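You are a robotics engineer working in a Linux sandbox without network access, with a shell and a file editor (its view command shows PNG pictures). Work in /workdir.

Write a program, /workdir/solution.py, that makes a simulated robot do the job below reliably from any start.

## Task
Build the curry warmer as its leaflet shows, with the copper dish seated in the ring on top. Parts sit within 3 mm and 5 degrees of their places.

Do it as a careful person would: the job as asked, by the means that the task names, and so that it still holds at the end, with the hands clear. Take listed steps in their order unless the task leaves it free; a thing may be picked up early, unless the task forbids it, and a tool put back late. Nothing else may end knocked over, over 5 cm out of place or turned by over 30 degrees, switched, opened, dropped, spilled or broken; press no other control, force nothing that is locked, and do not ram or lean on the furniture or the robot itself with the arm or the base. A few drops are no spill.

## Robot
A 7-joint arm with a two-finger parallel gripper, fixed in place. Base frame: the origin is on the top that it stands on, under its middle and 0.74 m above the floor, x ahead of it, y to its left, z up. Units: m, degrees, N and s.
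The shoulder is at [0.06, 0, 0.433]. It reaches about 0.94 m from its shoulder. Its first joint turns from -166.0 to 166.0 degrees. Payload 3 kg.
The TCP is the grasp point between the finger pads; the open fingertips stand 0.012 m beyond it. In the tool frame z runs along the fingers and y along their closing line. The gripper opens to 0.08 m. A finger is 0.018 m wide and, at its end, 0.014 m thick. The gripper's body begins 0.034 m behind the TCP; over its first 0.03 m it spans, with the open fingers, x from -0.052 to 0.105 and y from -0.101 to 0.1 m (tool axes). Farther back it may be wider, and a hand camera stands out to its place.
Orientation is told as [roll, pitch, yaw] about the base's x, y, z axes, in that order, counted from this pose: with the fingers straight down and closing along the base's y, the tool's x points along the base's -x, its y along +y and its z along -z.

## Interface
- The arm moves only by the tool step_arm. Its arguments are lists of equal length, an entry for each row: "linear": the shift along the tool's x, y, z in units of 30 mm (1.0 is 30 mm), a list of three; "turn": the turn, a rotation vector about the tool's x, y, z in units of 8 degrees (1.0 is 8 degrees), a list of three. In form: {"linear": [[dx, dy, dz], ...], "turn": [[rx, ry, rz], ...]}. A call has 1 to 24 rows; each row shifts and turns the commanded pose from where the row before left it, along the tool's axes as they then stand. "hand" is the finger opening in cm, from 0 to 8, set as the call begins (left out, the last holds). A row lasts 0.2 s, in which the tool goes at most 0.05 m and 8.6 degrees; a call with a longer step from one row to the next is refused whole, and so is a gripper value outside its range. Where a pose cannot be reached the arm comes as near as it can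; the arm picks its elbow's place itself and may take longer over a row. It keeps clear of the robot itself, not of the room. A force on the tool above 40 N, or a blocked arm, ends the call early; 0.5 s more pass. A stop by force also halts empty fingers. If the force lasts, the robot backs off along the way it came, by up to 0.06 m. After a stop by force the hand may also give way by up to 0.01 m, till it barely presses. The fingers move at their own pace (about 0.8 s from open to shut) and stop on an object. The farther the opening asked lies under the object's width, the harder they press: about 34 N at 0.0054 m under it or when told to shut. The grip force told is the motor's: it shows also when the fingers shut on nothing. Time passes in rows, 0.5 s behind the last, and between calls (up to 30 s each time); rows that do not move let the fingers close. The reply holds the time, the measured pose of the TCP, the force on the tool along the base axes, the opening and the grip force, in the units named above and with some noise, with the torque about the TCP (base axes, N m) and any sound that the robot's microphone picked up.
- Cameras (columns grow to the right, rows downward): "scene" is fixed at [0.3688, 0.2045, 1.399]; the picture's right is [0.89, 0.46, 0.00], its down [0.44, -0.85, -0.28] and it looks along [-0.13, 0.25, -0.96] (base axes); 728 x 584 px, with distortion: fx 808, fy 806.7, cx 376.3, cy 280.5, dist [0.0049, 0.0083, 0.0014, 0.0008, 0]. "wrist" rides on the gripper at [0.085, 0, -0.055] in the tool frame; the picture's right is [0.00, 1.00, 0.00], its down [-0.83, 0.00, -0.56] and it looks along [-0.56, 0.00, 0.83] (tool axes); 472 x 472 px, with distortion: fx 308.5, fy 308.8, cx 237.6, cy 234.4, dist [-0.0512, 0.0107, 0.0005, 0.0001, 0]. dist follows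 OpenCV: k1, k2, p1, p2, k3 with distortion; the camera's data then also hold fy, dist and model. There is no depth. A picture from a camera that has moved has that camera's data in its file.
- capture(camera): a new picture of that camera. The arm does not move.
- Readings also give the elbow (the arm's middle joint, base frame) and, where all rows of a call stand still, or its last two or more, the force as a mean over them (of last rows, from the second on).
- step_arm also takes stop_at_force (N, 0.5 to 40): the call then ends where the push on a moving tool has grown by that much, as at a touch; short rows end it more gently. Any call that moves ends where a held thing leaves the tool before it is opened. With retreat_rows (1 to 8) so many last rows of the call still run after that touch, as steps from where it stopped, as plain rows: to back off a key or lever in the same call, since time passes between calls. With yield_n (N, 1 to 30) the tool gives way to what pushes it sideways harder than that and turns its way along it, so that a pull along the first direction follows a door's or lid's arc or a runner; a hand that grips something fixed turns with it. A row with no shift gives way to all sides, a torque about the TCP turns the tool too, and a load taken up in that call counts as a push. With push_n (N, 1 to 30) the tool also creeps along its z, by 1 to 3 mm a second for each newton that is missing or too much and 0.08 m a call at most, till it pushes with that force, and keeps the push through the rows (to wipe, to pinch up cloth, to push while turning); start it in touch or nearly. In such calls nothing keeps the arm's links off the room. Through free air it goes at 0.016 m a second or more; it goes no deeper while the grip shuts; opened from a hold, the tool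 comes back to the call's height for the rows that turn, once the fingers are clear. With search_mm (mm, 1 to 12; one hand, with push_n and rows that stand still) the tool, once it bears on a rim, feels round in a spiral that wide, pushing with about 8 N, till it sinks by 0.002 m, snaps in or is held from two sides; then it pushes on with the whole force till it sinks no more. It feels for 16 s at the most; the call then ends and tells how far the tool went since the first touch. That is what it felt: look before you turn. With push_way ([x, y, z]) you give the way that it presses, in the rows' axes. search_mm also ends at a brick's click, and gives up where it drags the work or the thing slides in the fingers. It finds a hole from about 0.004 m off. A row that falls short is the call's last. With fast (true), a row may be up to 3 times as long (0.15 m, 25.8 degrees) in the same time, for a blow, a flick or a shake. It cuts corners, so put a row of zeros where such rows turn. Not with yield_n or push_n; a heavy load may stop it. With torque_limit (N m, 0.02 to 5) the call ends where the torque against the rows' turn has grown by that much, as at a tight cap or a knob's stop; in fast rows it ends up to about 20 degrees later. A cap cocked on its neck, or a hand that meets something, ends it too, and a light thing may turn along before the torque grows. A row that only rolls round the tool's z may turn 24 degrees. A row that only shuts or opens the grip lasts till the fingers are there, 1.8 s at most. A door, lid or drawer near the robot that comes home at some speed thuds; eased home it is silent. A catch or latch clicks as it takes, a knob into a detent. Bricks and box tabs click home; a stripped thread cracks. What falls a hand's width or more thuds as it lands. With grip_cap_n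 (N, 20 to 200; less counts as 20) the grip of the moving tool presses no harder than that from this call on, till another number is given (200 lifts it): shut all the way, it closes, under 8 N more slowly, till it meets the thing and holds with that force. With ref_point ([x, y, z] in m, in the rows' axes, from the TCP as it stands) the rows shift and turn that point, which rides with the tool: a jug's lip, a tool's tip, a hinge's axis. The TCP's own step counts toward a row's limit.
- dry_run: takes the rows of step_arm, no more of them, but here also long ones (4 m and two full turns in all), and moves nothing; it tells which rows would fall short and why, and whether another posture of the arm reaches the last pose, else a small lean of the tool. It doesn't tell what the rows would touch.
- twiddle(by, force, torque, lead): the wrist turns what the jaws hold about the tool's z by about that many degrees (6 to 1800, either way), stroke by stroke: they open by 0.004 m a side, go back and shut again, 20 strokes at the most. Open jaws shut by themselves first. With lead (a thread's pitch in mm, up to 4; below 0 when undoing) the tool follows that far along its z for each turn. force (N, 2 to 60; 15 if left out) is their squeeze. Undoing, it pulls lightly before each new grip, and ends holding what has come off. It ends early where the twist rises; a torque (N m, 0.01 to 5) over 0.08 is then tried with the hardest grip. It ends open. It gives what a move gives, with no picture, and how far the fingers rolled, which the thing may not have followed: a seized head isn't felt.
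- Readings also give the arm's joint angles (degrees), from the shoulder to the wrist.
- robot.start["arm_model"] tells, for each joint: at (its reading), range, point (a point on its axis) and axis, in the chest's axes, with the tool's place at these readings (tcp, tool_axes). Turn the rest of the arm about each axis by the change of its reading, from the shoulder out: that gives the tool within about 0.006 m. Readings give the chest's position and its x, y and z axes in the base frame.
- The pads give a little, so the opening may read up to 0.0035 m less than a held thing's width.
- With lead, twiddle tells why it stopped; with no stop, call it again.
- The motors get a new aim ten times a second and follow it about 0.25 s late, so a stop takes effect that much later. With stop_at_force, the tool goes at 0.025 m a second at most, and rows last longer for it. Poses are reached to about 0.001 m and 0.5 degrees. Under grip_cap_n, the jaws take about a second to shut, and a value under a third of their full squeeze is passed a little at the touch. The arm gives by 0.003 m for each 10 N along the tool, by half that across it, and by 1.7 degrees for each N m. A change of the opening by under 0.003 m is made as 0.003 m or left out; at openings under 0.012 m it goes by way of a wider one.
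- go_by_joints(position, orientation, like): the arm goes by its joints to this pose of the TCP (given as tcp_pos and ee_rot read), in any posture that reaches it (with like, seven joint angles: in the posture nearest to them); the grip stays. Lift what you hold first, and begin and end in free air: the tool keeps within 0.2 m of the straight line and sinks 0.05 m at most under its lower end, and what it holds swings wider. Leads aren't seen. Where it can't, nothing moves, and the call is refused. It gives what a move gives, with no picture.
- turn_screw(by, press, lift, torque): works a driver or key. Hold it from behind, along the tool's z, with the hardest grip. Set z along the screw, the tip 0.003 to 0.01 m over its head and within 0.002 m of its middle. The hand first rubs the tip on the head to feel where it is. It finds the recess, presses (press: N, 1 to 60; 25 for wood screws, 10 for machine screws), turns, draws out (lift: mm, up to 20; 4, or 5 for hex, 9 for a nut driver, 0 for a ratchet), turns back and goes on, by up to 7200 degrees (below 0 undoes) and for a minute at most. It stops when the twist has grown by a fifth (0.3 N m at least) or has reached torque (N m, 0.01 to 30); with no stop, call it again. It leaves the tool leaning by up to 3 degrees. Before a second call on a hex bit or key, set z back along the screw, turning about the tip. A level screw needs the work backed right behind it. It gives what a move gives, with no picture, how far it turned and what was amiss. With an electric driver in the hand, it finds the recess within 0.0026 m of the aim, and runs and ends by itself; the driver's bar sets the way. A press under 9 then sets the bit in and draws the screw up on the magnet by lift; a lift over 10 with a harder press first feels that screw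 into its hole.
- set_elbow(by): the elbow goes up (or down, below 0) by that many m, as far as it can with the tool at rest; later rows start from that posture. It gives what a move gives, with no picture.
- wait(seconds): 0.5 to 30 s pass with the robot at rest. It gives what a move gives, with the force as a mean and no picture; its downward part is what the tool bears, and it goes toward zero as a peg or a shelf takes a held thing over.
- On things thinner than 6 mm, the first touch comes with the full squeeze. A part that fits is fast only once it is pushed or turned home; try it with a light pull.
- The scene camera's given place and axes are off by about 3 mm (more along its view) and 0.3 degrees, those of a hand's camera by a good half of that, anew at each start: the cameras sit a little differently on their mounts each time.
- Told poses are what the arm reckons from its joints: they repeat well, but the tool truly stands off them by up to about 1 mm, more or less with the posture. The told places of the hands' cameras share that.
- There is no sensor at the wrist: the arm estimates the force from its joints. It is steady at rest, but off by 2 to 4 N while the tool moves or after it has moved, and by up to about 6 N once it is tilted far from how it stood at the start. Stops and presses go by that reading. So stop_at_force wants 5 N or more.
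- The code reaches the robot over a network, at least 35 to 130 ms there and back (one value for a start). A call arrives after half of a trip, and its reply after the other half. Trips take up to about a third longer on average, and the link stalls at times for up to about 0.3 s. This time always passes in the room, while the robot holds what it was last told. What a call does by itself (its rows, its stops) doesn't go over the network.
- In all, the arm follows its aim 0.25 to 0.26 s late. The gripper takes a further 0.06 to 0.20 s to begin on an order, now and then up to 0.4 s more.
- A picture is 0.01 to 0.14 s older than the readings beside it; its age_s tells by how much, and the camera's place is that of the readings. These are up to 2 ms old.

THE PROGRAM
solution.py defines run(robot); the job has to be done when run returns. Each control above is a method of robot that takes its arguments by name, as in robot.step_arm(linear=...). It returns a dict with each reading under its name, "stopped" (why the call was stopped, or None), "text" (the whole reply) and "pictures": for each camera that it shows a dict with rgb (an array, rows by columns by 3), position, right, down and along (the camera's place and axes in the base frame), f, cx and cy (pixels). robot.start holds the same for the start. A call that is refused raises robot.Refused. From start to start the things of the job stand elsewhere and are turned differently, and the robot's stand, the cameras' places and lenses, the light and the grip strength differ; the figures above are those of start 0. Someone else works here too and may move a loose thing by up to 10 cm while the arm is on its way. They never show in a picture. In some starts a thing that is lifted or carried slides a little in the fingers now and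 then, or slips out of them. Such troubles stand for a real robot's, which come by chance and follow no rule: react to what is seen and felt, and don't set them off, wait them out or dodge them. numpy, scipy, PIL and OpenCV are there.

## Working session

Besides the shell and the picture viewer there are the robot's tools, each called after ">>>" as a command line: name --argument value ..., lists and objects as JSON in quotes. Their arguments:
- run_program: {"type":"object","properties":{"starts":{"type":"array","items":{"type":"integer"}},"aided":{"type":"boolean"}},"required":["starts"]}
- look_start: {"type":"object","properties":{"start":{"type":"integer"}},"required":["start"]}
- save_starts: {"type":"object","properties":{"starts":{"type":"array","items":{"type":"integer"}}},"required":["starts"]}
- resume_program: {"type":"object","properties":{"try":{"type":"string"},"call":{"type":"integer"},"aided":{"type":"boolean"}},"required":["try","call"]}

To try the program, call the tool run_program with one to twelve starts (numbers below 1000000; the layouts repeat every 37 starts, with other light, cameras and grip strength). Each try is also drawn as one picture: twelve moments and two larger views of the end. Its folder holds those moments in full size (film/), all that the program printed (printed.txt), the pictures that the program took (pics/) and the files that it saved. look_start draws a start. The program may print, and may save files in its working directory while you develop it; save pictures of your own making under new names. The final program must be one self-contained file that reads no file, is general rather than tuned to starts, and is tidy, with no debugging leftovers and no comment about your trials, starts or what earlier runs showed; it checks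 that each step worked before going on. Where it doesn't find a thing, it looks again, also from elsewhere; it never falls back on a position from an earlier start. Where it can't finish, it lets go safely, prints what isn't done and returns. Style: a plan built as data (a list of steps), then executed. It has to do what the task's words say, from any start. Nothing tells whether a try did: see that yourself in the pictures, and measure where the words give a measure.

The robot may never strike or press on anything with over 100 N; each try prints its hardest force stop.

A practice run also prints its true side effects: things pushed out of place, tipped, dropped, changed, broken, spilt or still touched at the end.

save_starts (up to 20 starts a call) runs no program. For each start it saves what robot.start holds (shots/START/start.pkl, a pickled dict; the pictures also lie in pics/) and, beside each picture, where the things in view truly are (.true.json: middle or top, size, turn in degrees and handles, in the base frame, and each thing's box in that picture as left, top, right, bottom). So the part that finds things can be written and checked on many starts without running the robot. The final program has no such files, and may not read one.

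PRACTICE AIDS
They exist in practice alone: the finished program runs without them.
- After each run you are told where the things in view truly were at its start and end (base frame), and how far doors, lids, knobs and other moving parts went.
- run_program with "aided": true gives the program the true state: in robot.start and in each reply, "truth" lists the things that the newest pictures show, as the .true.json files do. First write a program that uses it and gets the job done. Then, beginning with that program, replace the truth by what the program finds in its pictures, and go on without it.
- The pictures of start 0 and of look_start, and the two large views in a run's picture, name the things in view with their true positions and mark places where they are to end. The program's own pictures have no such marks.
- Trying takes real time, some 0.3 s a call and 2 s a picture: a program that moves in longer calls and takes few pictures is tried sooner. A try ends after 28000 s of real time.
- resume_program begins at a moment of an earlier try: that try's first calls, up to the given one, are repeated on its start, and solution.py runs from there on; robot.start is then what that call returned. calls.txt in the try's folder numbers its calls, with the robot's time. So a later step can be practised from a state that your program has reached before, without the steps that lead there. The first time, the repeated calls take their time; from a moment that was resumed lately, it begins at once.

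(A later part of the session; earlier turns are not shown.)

View /tmp/a.png

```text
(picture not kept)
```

```bash
cd /workdir && wc -l src/*.py && cat src/10_geom.py src/20_space.py
```

```text
  177 src/10_geom.py
  181 src/20_space.py
  103 src/30_arm.py
  274 src/35_mover.py
  320 src/40_vision.py
  245 src/45_eyes.py
  225 src/50_task.py
 1525 total
"""Builds the curry warmer: tealights, posts, top ring and copper dish, in the leaflet's order.

Poses are 4 x 4 matrices in the robot's base frame; lengths are in m and angles in degrees.
"""
from contextlib import suppress
from dataclasses import dataclass
from itertools import chain, combinations, cycle, islice, product
from operator import itemgetter

import cv2
import numpy as np
from numpy.linalg import inv, norm
from scipy import ndimage
from scipy.spatial.transform import Rotation


# ---------------------------------------------------------------- poses

def pose(at=(0, 0, 0), yaw=0, pitch=0, roll=0):
    matrix = np.eye(4)
    matrix[:3, :3] = Rotation.from_euler("xyz", [roll, pitch, yaw], degrees=True).as_matrix()
    matrix[:3, 3] = at
    return matrix


FINGERS_DOWN = np.diag([-1.0, 1.0, -1.0, 1.0])
UP = np.array([0.0, 0.0, 1.0])
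SHOULDER = np.array([0.06, 0.0])


def tool_pose(at, yaw, pitch=0, roll=0):
    return pose(at, yaw, pitch, roll) @ FINGERS_DOWN


def placed(frame, points):
    """Points given in a frame (or in each of several frames), in the base frame."""
    return np.asarray(points) @ np.swapaxes(frame[..., :3, :3], -1, -2) + frame[..., None, :3, 3]


def shifted(frame, by):
    frame = np.array(frame)
    frame[..., :3, 3] += by
    return frame


def raised(frame, by):
    return shifted(frame, np.multiply.outer(by, UP))


def wrapped(angle, period=360):
    return (angle + period / 2) % period - period / 2


def yaw_of(frame):
    return np.degrees(np.arctan2(-frame[..., 0, 1], frame[..., 1, 1]))


def tilt_of(frame):
    return np.degrees(np.arccos(np.clip(frame[2, 2], -1, 1)))


def turn_between(a, b):
    """Rotation vector, in a's axes, that turns frame a into frame b."""
    return Rotation.from_matrix(a[:3, :3].T @ b[:3, :3]).as_rotvec(degrees=True)


def apart(a, b):
    return norm(a[:3, 3] - b[:3, 3])


def aside(a, b):
    return norm(a[:2, 3] - b[:2, 3])


def blend(a, b, share):
    frame = shifted(a, share * (b[:3, 3] - a[:3, 3]))
    frame[:3, :3] = a[:3, :3] @ Rotation.from_rotvec(share * turn_between(a, b), degrees=True).as_matrix()
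    return frame


def ramp(value, zero, one):
    return np.clip((value - zero) / (one - zero), 0, 1)


def circle(radius, z, count=48, first=0):
    angle = np.radians(first + np.arange(count) * 360 / count)
    return np.column_stack([radius * np.cos(angle), radius * np.sin(angle), np.full(count, z)])


# ---------------------------------------------------------------- the parts and the plan

BASE_R, BASE_H, BEVEL = 0.080, 0.018, 0.003
HOLE_CIRCLE, HOLE_R = 0.064, 0.0042
RECESS_X, RECESS_R, RECESS_FLOOR = 0.027, 0.0205, 0.013
TEALIGHT_R, TEALIGHT_H, WAX_R = 0.019, 0.016, 0.0182
POST_R, POST_HALF, PEG_R, PEG_END = 0.007, 0.029, 0.0035, 0.0365
RING_R, RING_BORE, RING_H, REST_H = 0.076, 0.052, 0.008, 0.014
DISH_R, DISH_H, DISH_FOOT = 0.078, 0.052, 0.006
CHAMFER = 0.0011
RAIL = 0.0325, 0.0425
HOLDER_H, HOLDER_PITCH = 0.018, 0.044
LEAFLET_L, LEAFLET_SLOPE = 0.297, 62
RING_SEAT = BASE_H + 2 * POST_HALF
HOLES = circle(HOLE_CIRCLE, 0, 4, 45)
HOLDER_PLACES = [(HOLDER_PITCH * (i - 1.5), 0, HOLDER_H + POST_HALF) for i in range(4)]


@dataclass(frozen=True)
class Kind:
    """How one sort of part is handled."""
    width: float    # between the fingers when it is held
    spare: float    # by how much they stand wider on the way to it and from it
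    squeeze: float  # N at most
    symmetry: int   # turn about its axis after which it fits its seat again
    entry: float    # how deep it goes into its seat
    gap: float      # how far over its seat it is let go; below 0 it is pressed on
    push: float     # N at which setting it down ends
    play: tuple     # how it may shift and turn in the fingers, in the tool's axes


KINDS = {
    "tealight": Kind(0.0370, 0.015, 20, 10, 0.0050, 0.0012, 7, (0.001, 0.002, 0.003, 1, 2, 0)),
    "post": Kind(0.0138, 0.014, 200, 10, 0.0075, 0.0010, 12, (0.002, 0.002, 0.003, 1, 1, 1)),
    "ring": Kind(0.0245, 0.016, 200, 90, 0.0075, 0.0, 11, (0.003, 0.003, 0.004, 4, 3, 3)),
    "dish": Kind(0.0030, 0.023, 200, 180, 0.0060, -0.0005, 10, (0.001, 0.001, 0.004, 4, 3, 4)),
    "holder": Kind(0.0395, 0.020, 20, 180, 0, 0, 15, ()),
}


@dataclass(frozen=True)
class Step:
    """One part to be set into its seat, which is given in the frame of the warmer's base."""
    name: str
    kind: str
    seat: tuple


def make_plan(base):
    """The leaflet's steps. The posts go round from the far hole, which leaves the hand most room."""
    def outward(places):
        return sorted(places, key=lambda place: norm(placed(base.pose, [place])[0, :2] - SHOULDER))

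    recesses = outward([(x, 0, RECESS_FLOOR) for x in (RECESS_X, -RECESS_X)])
    near, near_side, far_side, far = outward([(x, y, BASE_H + POST_HALF) for x, y, _ in HOLES])
    return [*[Step(f"tealight {i}", "tealight", seat) for i, seat in enumerate(recesses, 1)],
            *[Step(f"post {i}", "post", seat) for i, seat in enumerate([far, far_side, near, near_side], 1)],
            Step("top ring", "ring", (0, 0, RING_SEAT)),
            Step("copper dish", "dish", (0, 0, RING_SEAT + RING_H - DISH_FOOT))]


@dataclass(eq=False)
class Thing:
    """A post's frame lies in its middle, a leaflet's on its front edge, all others under the middle."""
    kind: str
    pose: np.ndarray


def of_kind(things, *kinds):
    return [thing for thing in things if thing.kind in kinds]


def other_than(things, *left_out):
    return [thing for thing in things if thing not in left_out]


class Trouble(Exception):
    """Something did not go as planned; the step is to be begun anew."""


class NoWay(Trouble):
    """The arm cannot go where it was meant to, and has stayed in free air."""


class NoGrasp(NoWay):
    """The hand cannot take a part in a way that lets it go where it should."""


# ---------------------------------------------------------------- room for the hand

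def box(low, high, frame=None):
    """Signed distance to a box, as a function of points."""
    middle, half = np.add(high, low) / 2, np.subtract(high, low) / 2

    def distance(points):
        if frame is not None:
            points = (points - frame[:3, 3]) @ frame[:3, :3]
        beyond = np.abs(points - middle) - half
        return norm(np.maximum(beyond, 0), axis=-1) + np.minimum(beyond.max(axis=-1), 0)
    return distance


def tube(outer, bottom, top, inner=-1.0, at=(0, 0), bevel=0.0):
    """Signed distance to an upright cylinder or tube, as a function of points."""
    def distance(points):
        radius = np.hypot(points[..., 0] - at[0], points[..., 1] - at[1])
        side = np.maximum(radius - outer, inner - radius)
        ends = np.maximum(points[..., 2] - top, bottom - points[..., 2])
        plain = np.hypot(np.maximum(side, 0), np.maximum(ends, 0)) + np.minimum(np.maximum(side, ends), 0)
        return np.maximum(plain, 0.7 * (radius - outer + points[..., 2] - top + bevel))
    return distance


def lattice(low, high, pitch):
    axes = [np.linspace(a, b, int(np.ceil(abs(b - a) / pitch)) + 1) for a, b in zip(low, high)]
    return np.array(list(product(*axes)))


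ROBOT_PLATE = (-0.196, -0.136, 0.068), (0.156, 0.216, 0.101)
LEAFLET_FACE = pose(roll=LEAFLET_SLOPE)
SOLIDS = {
    "base": [tube(BASE_R, 0, BASE_H, bevel=BEVEL)],
    "tealight": [tube(TEALIGHT_R, 0, TEALIGHT_H)],
    "post": [tube(POST_R, -POST_HALF, POST_HALF), tube(PEG_R - CHAMFER, -PEG_END, PEG_END)],
    "ring": [tube(RING_R, 0, RING_H - CHAMFER, RING_BORE)],
    "dish": [tube(DISH_R, 0, DISH_H, 0.0756), tube(DISH_R, 0, 0.009),
             *[box((0, -0.0245, 0.0035), (0.031, 0.0245, 0.0035), pose(yaw=yaw) @ pose((0.075, 0, 0.0456), 0, -26))
               for yaw in (0, 180)]],
    "row": [tube(radius, z - half, z + half, at=(x, y)) for x, y, z in HOLDER_PLACES
            for radius, half in [(POST_R, POST_HALF), (PEG_R - CHAMFER, PEG_END)]],
    "holder": [box((-0.085, -0.02, 0), (0.085, 0.02, HOLDER_H))],
    "rest": [box((RAIL[0], -0.075, 0), (RAIL[1], 0.075, REST_H)), box((-RAIL[1], -0.075, 0), (-RAIL[0], 0.075, REST_H)),
             box((-0.04, -0.006, 0), (0.04, 0.006, REST_H))],
    # With the wall behind it, and the strips along that wall where other leaflets may stand.
    "leaflet": [box((-2, 0.19, 0), (2, 1, 2)), *[box((left, 0, -1), (right, LEAFLET_L, 0.005), LEAFLET_FACE)
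                                                 for left, right in [(-2, -0.36), (-0.23, 0.23), (0.36, 2)]]],
    "finger": [box((-0.0095, 0.0015, -0.009), (0.0095, 0.015, 0.012)),
               box((-0.011, 0.003, -0.06), (0.011, 0.02, 0), pose(roll=22))],
    "robot": [box(*ROBOT_PLATE), tube(0.1, 0, 0.5, at=SHOULDER),
              tube(0.05, 0.1, 2, at=(-0.155, 0.175))],
}
CLOUDS = {
    "base": np.vstack([circle(BASE_R, 0, 24), circle(BASE_R, BASE_H, 24)]),
    "tealight": np.vstack([circle(TEALIGHT_R, 0, 10), circle(TEALIGHT_R, TEALIGHT_H, 10)]),
    "post": np.vstack([circle(POST_R, z, 6) for z in np.linspace(-PEG_END, PEG_END, 5)]),
    "ring": np.vstack([circle(RING_R, 0, 32), circle(RING_R, RING_H, 16), circle(RING_BORE, 0, 24), circle(0.025, 0, 8)]),
    "dish": np.vstack([circle(0.025, 0, 8), circle(0.055, 0, 24), circle(DISH_R, 0.03, 32), circle(DISH_R, DISH_H, 16),
                       lattice((-0.106, -0.026, 0.065), (0.106, 0.026, 0.065), 1)]),
    "row": np.array(HOLDER_PLACES),
    "holder": lattice((-0.085, -0.02, 0), (0.085, 0.02, HOLDER_H), 0.04),
    "leaflet": placed(LEAFLET_FACE, lattice((-0.225, -0.005, 0), (0.225, LEAFLET_L + 0.01, 0), 0.04)),
    "finger": np.vstack([lattice((-0.009, 0, -0.009), (0.009, 0.014, 0.011), 1),
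                         lattice((-0.012, 0.012, -0.04), (0.012, 0.04, -0.04), 1)]),
    "robot": lattice(*ROBOT_PLATE, 0.04),
}
HAND_BLOCKS = [((-0.016, -0.102, -0.06), (0.016, 0.102, -0.036), 0.024),
               ((-0.024, -0.104, -0.105), (0.024, 0.104, -0.06), 0.048),
               ((-0.052, -0.016, -0.085), (-0.03, 0.016, -0.046), 0.022),
               ((0.076, -0.017, -0.07), (0.11, 0.017, -0.047), 0.024),
               ((0.045, 0, -0.082), (0.06, 0, -0.075), 0.02)]
HAND_BODY = np.vstack([*[lattice(*block) for block in HAND_BLOCKS], circle(0.085, -0.125, 12)])


def finger_points(opening):
    """Points of both fingers at an opening, or at each of several."""
    one = np.vstack([lattice((-0.009, 0, -0.009), (0.009, 0.014, 0.012), 0.011),
                     lattice((-0.01, 0.01, -0.024), (0.01, 0.026, -0.024), 0.02)])
    one = one + np.multiply.outer(opening, [(0, 0.5, 0)])
    return np.concatenate([one, one * (1, -1, 1)], axis=-2)


def distance_to(things, points):
    """For each point, the distance to the nearest of the things."""
    nearest = np.ones(points.shape[:-1])
    for thing in things:
        local = (points - thing.pose[:3, 3]) @ thing.pose[:3, :3]
        for solid in SOLIDS[thing.kind]:
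            nearest = np.minimum(nearest, solid(local))
    return nearest


def tip_room(things, tools):
    """Room between the hand's body and the ends of the posts, which are thin enough to pass between its points."""
    tips = [placed(post.pose, [POST_HALF * UP, -POST_HALF * UP]) for post in of_kind(things, "post")]
    local = placed(inv(tools), np.reshape(tips, (-1, 3)))
    return np.min([box(low, high)(local) for low, high, _ in HAND_BLOCKS], axis=(0, -1), initial=1) - POST_R


def hand_room(things, tools, opening, support=None):
    """Room round the hand at each tool pose. The fingers need less of it, and may come close to `support`."""
    body, fingers = placed(tools, HAND_BODY), placed(tools, finger_points(opening))
    body_room = np.minimum(distance_to(things, body), body[..., 2]).min(axis=-1)
    body_room = np.minimum(body_room, tip_room(things, tools)) - 0.003
    finger_room = distance_to(other_than(things, support), fingers).min(axis=-1)
    return np.where(fingers[..., 2].min(axis=-1) > 0, np.minimum(body_room, 2.5 * finger_room), -0.01)


def bearing(frame):
    return np.degrees(np.arctan2(frame[..., 1, 3] - SHOULDER[1], frame[..., 0, 3] - SHOULDER[0]))


class Kinematics:
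    """The arm's chain, for many postures at once."""

    def __init__(self, start):
        model, chest = start["arm_model"], np.array(start["chest position"])
        self.zero = np.array(model["at"])
        self.low, self.high = np.array(model["range"]).T + [[3], [-3]]
        self.points = np.array(model["point"]) + chest
        self.axes = np.array(model["axis"]) / norm(model["axis"], axis=1, keepdims=True)
        self.tool = pose(np.array(model["tcp"]) + chest)
        self.tool[:3, :3] = Rotation.from_matrix(np.array(model["tool_axes"]).T).as_matrix()

    def forward(self, joints):
        """Tool poses, and a point on each joint's axis with that axis."""
        frame = np.tile(np.eye(4), (len(joints), 1, 1))
        points, axes = [], []
        for point, axis, angle in zip(self.points, self.axes, (joints - self.zero).T):
            points.append(frame[:, :3, :3] @ point + frame[:, :3, 3])
            axes.append(frame[:, :3, :3] @ axis)
            frame[:, :3, :3] = frame[:, :3, :3] @ Rotation.from_rotvec(np.outer(angle, axis), degrees=True).as_matrix()
            frame[:, :3, 3] = points[-1] - frame[:, :3, :3] @ point
        return frame @ self.tool, np.stack(points, 1), np.stack(axes, 1)

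    def solve(self, tools, joints):
        """Postures near the given ones that reach the tool poses, and whether they do."""
        free = np.ones(joints.shape)
        for _ in range(30):
            now, points, axes = self.forward(joints)
            turn = Rotation.from_matrix(tools[:, :3, :3] @ np.swapaxes(now[:, :3, :3], 1, 2)).as_rotvec()
            error = np.hstack([tools[:, :3, 3] - now[:, :3, 3], 0.3 * turn])
            if np.abs(error).max() < 1e-5:
                break
            slopes = np.concatenate([np.cross(axes, now[:, None, :3, 3] - points), 0.3 * axes], axis=2)
            eased = slopes * free[..., None]
            normal = np.swapaxes(slopes, 1, 2) @ eased + 1e-4 * np.eye(6)
            change = np.degrees(eased @ np.linalg.solve(normal, error[..., None]))[..., 0]
            change /= np.maximum(1, np.abs(change).max(axis=1, keepdims=True) / 20)
            joints = np.clip(joints + change, self.low, self.high)
            free = np.where((joints <= self.low) | (joints >= self.high), 0.02, 1.0)
        return joints, norm(error, axis=1) < 3e-4

    def strain(self, joints):
        """How awkward postures are: joints near their ends, the elbow or the wrist turned far out."""
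        slack = np.minimum(joints - self.low, self.high - joints) / (20, 15, 20, 10, 20, 15, 25)
        stretched = np.clip((65 - joints[:, 3]) / 30, 0, None)
        return (np.sum(np.clip(1 - slack, 0, 1) ** 2, axis=1) + stretched ** 2
                + (joints[:, 2] / 90) ** 2 + (joints[:, 4] / 110) ** 2)

    def postures(self, tools):
        """The easiest posture for each tool pose, with its strain (infinite where there is none)."""
        toward = bearing(tools)
        roll = wrapped(toward - yaw_of(tools) + 45) - 45
        seeds = np.concatenate([np.column_stack(np.broadcast_arrays(toward + swing, 25, -swing, 125, swing, 35, roll))
                                for swing in (0, 35, -35)])
        joints, reached = self.solve(np.tile(tools, (3, 1, 1)), seeds)
        strain = np.where(reached, self.strain(joints), np.inf).reshape(3, -1)
        best = strain.argmin(axis=0), np.arange(len(tools))
        return joints.reshape(3, -1, 7)[best], strain[best]

    def link_room(self, things, joints):
        """Room round the forearm and the wrist in each posture."""
        tools, points, axes = self.forward(joints)
        wrist, elbow = points[:, 5], points[:, 3]
        arm = np.stack([wrist, wrist + 0.06 * axes[:, 5], wrist - 0.06 * axes[:, 5], (2 * wrist + elbow) / 3, elbow], 1)
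        middles = np.concatenate([arm, placed(tools, [(0, 0, -0.16), (0, 0, -0.25)])], axis=1)
        return np.minimum(distance_to(things, middles), middles[..., 2]).min(axis=1) - 0.062
```

```bash
cd /workdir && cat src/30_arm.py src/35_mover.py
```

```text
# ---------------------------------------------------------------- the arm

MAX_ROWS = 24
WIDEST, SHUT = 0.08, 0.0012


class Arm:
    """Moves to poses in the base frame, each time from the pose that was last measured."""

    def __init__(self, robot):
        self.robot = robot
        self.held = None  # the part between the fingers
        self.grip = None  # the tool's pose in that part's frame
        self.read(robot.start)

    def read(self, reply):
        roll, pitch, yaw = reply["ee_rot"]
        self.pose = tool_pose(reply["tcp_pos"], yaw, pitch, roll)
        self.joints = np.array(reply["joint angles"], float)
        self.opening = reply["opening"]
        self.at_rest = False
        return reply

    def call(self, control, **arguments):
        try:
            reply = self.read(getattr(self.robot, control)(**arguments))
        except self.robot.Refused as refusal:
            raise NoWay(f"the arm refused a move ({refusal})") from None
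        if self.held:
            self.held.pose = self.pose @ inv(self.grip)
            if self.opening < SHUT:
                self.held = None
                raise Trouble("the part has left the fingers")
        return reply

    def settle(self):
        if not self.at_rest:
            self.call("wait", seconds=0.5)
            self.at_rest = True

    def rows(self, waypoints, pace, turn_pace=8.0):
        """Rows of step_arm through the waypoints, at `pace` m a row."""
        linear, turn, here = [], [], self.pose
        for goal in waypoints:
            count = max(1, int(np.ceil(max(apart(here, goal) / pace, norm(turn_between(here, goal)) / turn_pace))))
            for i in range(count):
                axes = blend(here, goal, i / count)[:3, :3]
                linear.append(((goal[:3, 3] - here[:3, 3]) @ axes / count / 0.03).tolist())
                turn.append((turn_between(here, goal) / count / 8).tolist())
            here = goal
        return linear, turn

    def reaches(self, waypoints):
        for coarse in (1, 1.5, 2, 3, 10):
            linear, turn = self.rows(waypoints, 0.04 * coarse, 8 * coarse)
            if len(linear) <= MAX_ROWS:
                return "fall short" not in self.robot.dry_run(linear=linear, turn=turn)["text"]
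        return False

    def follow(self, waypoints, pace=0.035, **options):
        """Goes through the waypoints. Returns whether a touch that was asked for ended the move."""
        self.settle()
        linear, turn = self.rows(waypoints, pace)
        for i in range(0, len(linear), MAX_ROWS):
            reply = self.call("step_arm", linear=linear[i:i + MAX_ROWS], turn=turn[i:i + MAX_ROWS], **options)
            if "as much as was asked" in (reply["stopped"] or ""):
                return True
            if reply["stopped"]:
                self.settle()
                raise Trouble(reply["stopped"])
            if "out of reach" in reply["text"]:
                raise Trouble("a pose was out of reach")
        return False

    def move(self, goal, pace=0.035):
        self.follow([goal], pace)

    def feel(self, goal, force=7, pace=0.004):
        """Creeps toward the goal. Returns whether it met something."""
        touched = self.follow([goal], pace, stop_at_force=force)
        self.settle()
        return touched

    def swing(self, goal, joints):
        """Goes to the goal by the joints, ending in the given posture."""
        angles = Rotation.from_matrix((goal @ FINGERS_DOWN)[:3, :3]).as_euler("xyz", degrees=True)
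        self.call("go_by_joints", position=goal[:3, 3].tolist(), orientation=angles.tolist(), like=joints.tolist())
        self.settle()
        if apart(self.pose, goal) > 0.01:
            raise Trouble("the arm was stopped on its way")

    def fingers(self, opening, **options):
        self.held = None
        self.call("step_arm", linear=[[0, 0, 0]], turn=[[0, 0, 0]], hand=100 * opening, **options)
        self.settle()

    def take(self, part, grasp):
        self.fingers(0, grip_cap_n=KINDS[part.kind].squeeze)
        if self.opening < 0.5 * grasp.width or abs(self.opening - grasp.width) > 0.004:
            raise Trouble(f"the fingers shut to {1000 * self.opening:.0f} mm, which is not the part's width")
        self.held, self.grip = part, grasp.grip


# ---------------------------------------------------------------- choosing poses and ways

OVER_ALL = 0.105      # higher than any loose thing
CARRY_HEIGHT = 0.042  # of a carried part's underside, where nothing tall stands
POST_PITCHES = -45, -38, -32, -20, 0, 15, 30, 45, 58, 68, 75, 90
CAMERA_AT, CAMERA_ALONG = np.array([0.085, 0, -0.055]), np.array([-0.563, 0, 0.826])


def ranked(cost, most):
    return [i for i in np.argsort(cost)[:most] if np.isfinite(cost[i])]


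def crowding(room):
    return np.where(room > 0.001, 3 * np.clip(1 - room / 0.022, 0, 1) ** 2, np.inf)


def overhead(tools, least=0.045):
    """The tool poses lifted till the whole hand is over all loose things."""
    lowest = np.minimum(placed(tools, HAND_BODY)[..., 2].min(axis=-1), tools[..., 2, 3] - 0.015)
    return raised(tools, np.maximum(OVER_ALL - lowest, least))


def tip_depth(tools):
    """How far the fingertips reach below the TCP."""
    return tools[..., 2, 3] - placed(tools, finger_points(0.01))[..., 2].min(axis=-1)


def leaning(pitch):
    """Cost of a leaning hand; more where the camera comes low."""
    return max(pitch / 60, -pitch / 22)


@dataclass(frozen=True)
class Grasp:
    """A way to take a part. Both poses are the tool's, in the part's frame."""
    aim: np.ndarray   # before the fingers shut
    grip: np.ndarray  # after it, as they may turn the part
    cost: float
    width: float
    opening: float


def grasps(part):
    yaws, kind = np.arange(0, 360, 7.5), KINDS[part.kind]
    if part.kind == "post" and tilt_of(part.pose) > 20:
        return list(fallen_post_grasps(part))
    if part.kind == "post":
        options = [(tool_pose((0, 0, z), yaw, pitch), leaning(pitch) + 30 * (0.015 - z))
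                   for yaw in yaws for z in (0.015, 0.005) for pitch in POST_PITCHES]
    elif part.kind == "tealight":
        options = [(pose(yaw=yaw) @ raised(tool, 0.007 + tip_depth(tool)), leaning(pitch) + 100 * short)
                   for pitch, short in [(-15, 0), (0, 0), (15, 0), (30, 0), (45, 0), (53, 0), (53, 0.006)]
                   for tool in [tool_pose((short, 0, 0), 0, pitch)] for yaw in yaws]
    elif part.kind == "ring":
        options = [(pose(yaw=place) @ tool_pose((0, HOLE_CIRCLE, z), yaw, pitch),
                    pitch / 40 + abs(wrapped(place, 90)) / 200 + 60 * z)
                   for place in range(0, 360, 15) for yaw in (0, 180) for pitch in (0, 15, 30) for z in (0.002, 0.013)]
    elif part.kind == "holder":
        options = [(tool_pose((x, 0, 0.018), yaw, pitch), leaning(pitch) + 5 * abs(x))
                   for x in np.linspace(-0.066, 0.066, 7) for yaw in (0, 180) for pitch in (0, 15, 30, 45)]
    else:
        options = [(pose(yaw=side + place) @ tool_pose((0, 0.0718, 0.042), 0, 0, -14) @ pose(yaw=yaw, pitch=pitch),
                    abs(place) / 200 + pitch / 30)
                   for side in (0, 180) for place in range(-48, 49, 16) for yaw in (0, 180) for pitch in (0, 20)]
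    return [Grasp(grip, grip, cost, kind.width, kind.width + kind.spare) for grip, cost in options]


def fallen_post_grasps(post):
    """Across the post, squarely or askew, or else from end to end."""
    kind = KINDS["post"]
    for end, yaw, z, pitch in product((0, 180), (0, 180), (0.015, 0.004), POST_PITCHES):
        tool = post.pose @ pose(roll=end) @ tool_pose((0, 0, z), yaw, pitch)
        if tilt_of(post.pose) > 65:
            tool = raised(tool, tip_depth(tool) - POST_R + 0.0015)
        for skew in (0, -20, 20, -40, 40) if tool[2, 2] < -0.3 else ():
            aim = pose(tool[:3, 3], skew) @ shifted(tool, -tool[:3, 3])
            yield Grasp(inv(post.pose) @ aim, inv(post.pose) @ tool, leaning(pitch) + 30 * (0.015 - z) + abs(skew) / 15,
                        kind.width, 0.024 + 0.00045 * abs(skew))
    for yaw, off, pitch in product((-90, 90), (-0.004, 0, 0.004), (-15, 0, 15, 30)):
        level = raised(tool_pose((off, 0, 0), 0, pitch), tip_depth(tool_pose((0, 0, 0), 0, pitch)) - POST_R + 0.0015)
        grip = pose(pitch=-90) @ pose(yaw=yaw) @ level
        yield Grasp(grip, grip, 1 + leaning(pitch) + 100 * abs(off), 2 * PEG_END, 0.08)


def seats(step, base):
    """All poses in which the part of this step is seated."""
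    ends = (0, 180) if step.kind == "post" else (0,)
    return base.pose @ np.array([pose(step.seat, yaw, 0, end) for yaw in range(0, 360, KINDS[step.kind].symmetry)
                                 for end in ends])


class Mover:
    """Picks tool poses and ways that suit the arm and keep it, and the part that it holds, clear of the things."""

    def __init__(self, arm, things):
        self.arm, self.things = arm, things
        self.kinematics = Kinematics(arm.robot.start)
        self.failed = []  # tool poses that have led to trouble

    def load(self):
        """Points of the held part, or else of the fingers, in the tool's axes."""
        held = self.arm.held
        return placed(inv(self.arm.grip), CLOUDS[held.kind]) if held else finger_points(self.arm.opening)

    def room(self, tools):
        things = other_than(self.things, self.arm.held)
        return np.minimum(hand_room(things, tools, self.arm.opening),
                          distance_to(things, placed(tools, self.load())).min(axis=-1))

    def rate(self, tools, opening, part=None, support=None, tops=None):
        """Cost of each tool pose with the straight way from its top pose, and the postures at the top."""
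        things = other_than(self.things, part, self.arm.held)
        tops = overhead(tools) if tops is None else tops
        cost, postures = np.zeros(len(tools)), np.zeros((len(tools), 7))
        for share in (0, 0.25, 0.6, 1):
            left = np.isfinite(cost)
            way, openings = (tools + share * (tops - tools))[left], np.broadcast_to(opening, left.shape)[left]
            near_robot = crowding(0.001 + 0.5 * hand_room(of_kind(things, "robot"), way, openings))
            cost[left] = np.maximum(cost[left], crowding(hand_room(things, way, openings, support)) + near_robot)
        left = np.isfinite(cost)
        if left.any():
            top_joints, top_strain = self.kinematics.postures(tops[left])
            joints, reached = self.kinematics.solve(tools[left], top_joints)
            room = np.minimum(self.kinematics.link_room(things, joints), self.kinematics.link_room(things, top_joints))
            strain = np.maximum(top_strain, self.kinematics.strain(joints))
            cost[left] += np.where(reached, strain, np.inf) + crowding(room)
            postures[left] = top_joints
        return cost, postures

    def effort(self, joints):
        return np.abs(joints - self.arm.joints).max(axis=1) / 180

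    def like_failed(self, tools):
        return sum(2 * ramp(norm((tools - tool) * (1, 1, 1, 3), axis=(1, 2)), 0.45, 0) for tool in self.failed)

    def best_grasps(self, part, goals, support):
        """Grasps, with postures over them, in which the part can be both taken and brought to one of the goals."""
        options = grasps(part)
        tools, grips = part.pose @ [grasp.aim for grasp in options], np.array([grasp.grip for grasp in options])
        cost, joints = self.rate(tools, [grasp.opening for grasp in options], part)
        cost, counted = cost + [grasp.cost for grasp in options], np.zeros(len(tools), bool)
        while np.isfinite(cost).any():
            best = np.argmin(cost + self.like_failed(tools) - 0.2 * counted)
            if counted[best]:
                cost[best] = np.inf
                yield options[best], joints[best]
            else:
                telling = grips[:, 2:3] if part.kind in ("tealight", "post") else grips
                alike = norm(telling - telling[best], axis=(1, 2)) < 1e-4
                ends, opening = goals @ grips[best], options[best].width + KINDS[part.kind].spare
                cost[alike] += np.min(self.rate(ends, opening, part, support)[0] + self.like_failed(ends))
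                counted |= alike

    def swing_is_clear(self, start, end):
        joints = np.linspace(start, end, 20)
        tools = self.kinematics.forward(joints)[0]
        room = np.minimum(self.room(tools), self.kinematics.link_room(other_than(self.things, self.arm.held), joints))
        lowest = placed(tools, np.vstack([HAND_BODY, self.load()]))[..., 2].min(axis=1)
        stray = norm(tools[:, :3, 3] - np.linspace(tools[0, :3, 3], tools[-1, :3, 3], 20), axis=1)
        return (room.min() > min(0.025, room[0] - 0.002, room[-1] - 0.002) and stray.max() < 0.17
                and lowest.min() > min(OVER_ALL, lowest[0], lowest[-1]) - 0.012
                and tools[:, 2, 3].min() > tools[[0, -1], 2, 3].min() - 0.04)

    def travel(self, goal, joints):
        """Brings the hand to the goal in the given posture."""
        for _ in range(3):
            with suppress(NoWay):
                return self.swing(goal, joints)
            if not self.step_from_stand():
                break
        raise NoWay("there is no clear way for the hand")

    def step_from_stand(self):
        """Close to its stand the arm cannot swing; it then goes straight away from that. Returns whether it has."""
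        steps = shifted(np.tile(self.arm.pose, (16, 1, 1)), circle(0.07, 0.01, 16))
        joints, reached = self.kinematics.solve(steps, np.tile(self.arm.joints, (16, 1)))
        now, *room = self.kinematics.link_room(of_kind(self.things, "robot"), np.vstack([self.arm.joints, joints]))
        for i in ranked(np.where(reached & (self.room(steps) > 0.02), np.negative(room), np.inf), 5):
            if now < min(0.07, room[i] - 0.01) and self.arm.reaches([steps[i]]):
                self.arm.move(steps[i], 0.02)
                return True
        return False

    def swing(self, goal, joints):
        """Swings the hand to the goal, over the top where the direct way is not clear."""
        here = self.arm.pose
        toward = (bearing(here) + bearing(goal)) / 2
        crest = pose((*SHOULDER, 0), toward) @ tool_pose((0.4, 0, 0.34), -(self.arm.joints[6] + joints[6]) / 2)
        stops = np.array([raised(here, 0.08), crest, raised(goal, 0.08), goal])
        seeds = np.array([self.arm.joints, self.kinematics.postures(crest[None])[0][0], joints, joints])
        postures, reached = self.kinematics.solve(stops, seeds)
        for route in ([3], [0, 3], [2, 3], [0, 2, 3], [1, 3], [0, 1, 3], [1, 2, 3], [0, 1, 2, 3]):
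            legs = [self.arm.joints, *postures[route]]
            if reached[route].all() and all(map(self.swing_is_clear, legs, legs[1:])):
                for stop in route:
                    self.arm.swing(stops[stop], postures[stop])
                return
        raise NoWay("no swing is clear")

    def look_out(self, toward, pitch=22):
        """Goes high up, with the wrist camera over the table at this bearing."""
        goal = pose((*SHOULDER, 0), toward) @ tool_pose((0.36, 0, 0.42), 0, pitch)
        self.travel(goal, self.kinematics.postures(goal[None])[0][0])

    def view(self, thing, distance, unlike):
        """Aims the wrist camera at the thing, from another side than the given pictures do."""
        point = placed(thing.pose, CLOUDS[thing.kind]).mean(axis=0)
        tools = np.array([tool_pose(point, yaw, pitch) for yaw in range(0, 360, 20) for pitch in (-20, 0, 15, 34, 55, 70)])
        sights = tools[:, :3, :3] @ CAMERA_ALONG
        tools = overhead(shifted(tools, -distance * sights - tools[:, :3, :3] @ CAMERA_AT), 0)
        tools = raised(tools, np.maximum(OVER_ALL - placed(tools, self.load())[..., 2].min(axis=1), 0))
        cost, joints = self.rate(tools, WIDEST, tops=tools)
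        cost += 0.5 * self.effort(joints) + 4 * np.abs(sights[:, 2] + 0.85) + crowding(self.room(tools) / 2)
        cost += 10 * np.maximum(norm(placed(tools, [(0, 0, -0.2)])[:, 0, :2] - point[:2], axis=1) - 0.12, 0)
        rays = point + np.linspace(0.1, 1, 24)[:, None, None] * (placed(tools, [CAMERA_AT])[:, 0] - point)
        cost += 4 * ramp(distance_to(other_than(self.things, thing, self.arm.held), rays).min(axis=0), 0.015, 0)
        for picture in unlike:
            cost += 3 * ramp(sights @ (point - picture.frame[:3, 3]) / norm(point - picture.frame[:3, 3]), 0.65, 1)
        for i in ranked(cost, 12):
            with suppress(NoWay):
                return self.travel(tools[i], joints[i])
        raise NoWay("there is no place to look from")

    def arc(self, start, goal, spin):
        """Tool poses from start to goal that sweep round the robot while the hand turns by `spin`."""
        reach = [norm(frame[:2, 3] - SHOULDER) for frame in (start, goal)]
        unspun = pose(yaw=-spin) @ goal
        count = int(max(aside(start, goal) / 0.025, abs(spin) / 12, norm(turn_between(start, unspun)) / 12)) + 3
        tools = []
        for share in np.linspace(0, 1, min(count, 18)):
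            tool = pose(yaw=share * spin) @ blend(start, unspun, share)
            toward = np.interp(share, (0, 1), (bearing(start), bearing(goal)))
            tool[:2, 3] = SHOULDER + circle(np.interp(share, (0, 1), reach), 0, 1, toward)[0, :2]
            tools.append(tool)
        return np.array(tools)

    def carrying_way(self, start, goal, joints):
        """A way to over the goal that keeps the held part low, but clear of all things; empty if there is none."""
        expected = bearing(goal) - bearing(start) - joints[6] + self.arm.joints[6]
        tools = self.arc(start, goal, expected + wrapped(yaw_of(goal) - yaw_of(start) - expected))
        tools = raised(tools, CARRY_HEIGHT - placed(tools, np.vstack([self.load(), HAND_BODY]))[..., 2].min(axis=1))
        for _ in range(40):
            low = np.minimum(self.room(tools), self.room(raised(tools, -0.009))) < 0.02
            if not low.any():
                tools[:, 2, 3] = ndimage.maximum_filter1d(tools[:, 2, 3], 3)
                return list(tools)
            tools = raised(tools, 0.005 * low)
        return []

    def carry(self, goals, support):
        """Brings the held part over the best of the goals, which are poses of the part, and returns that one."""
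        here, tools = self.arm.pose, goals @ self.arm.grip
        cost, joints = self.rate(tools, self.arm.opening + KINDS[self.arm.held.kind].spare, support=support)
        order = ranked(cost + self.like_failed(tools) + 0.4 * self.effort(joints), 8)
        side_steps = shifted(np.tile(here, (4, 16, 1, 1)), [circle(far, 0, 16) for far in (0.01, 0.02, 0.035, 0.05)])
        side_step = side_steps[-1, np.argmax(self.room(side_steps).min(axis=0) + 0.3 * hand_room(
            of_kind(self.things, "robot"), side_steps[-1], self.arm.opening))]
        for start, i in product((here, side_step), order):
            way = self.carrying_way(start, tools[i], joints[i])
            if way and self.arm.reaches([start, *way, tools[i]]):
                self.arm.follow([start, *way], 0.02)
                return goals[i]
        for start, i in product((here, side_step), order):
            way = [start, overhead(start, 0.1)]
            if self.arm.reaches(way):
                self.arm.follow(way, 0.02)
                with suppress(NoWay):
                    self.travel(overhead(tools[i], 0.1), joints[i])
                    if self.arm.reaches([tools[i]]):
                        return goals[i]
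                break
        raise NoWay("there is no way to carry the part")
```

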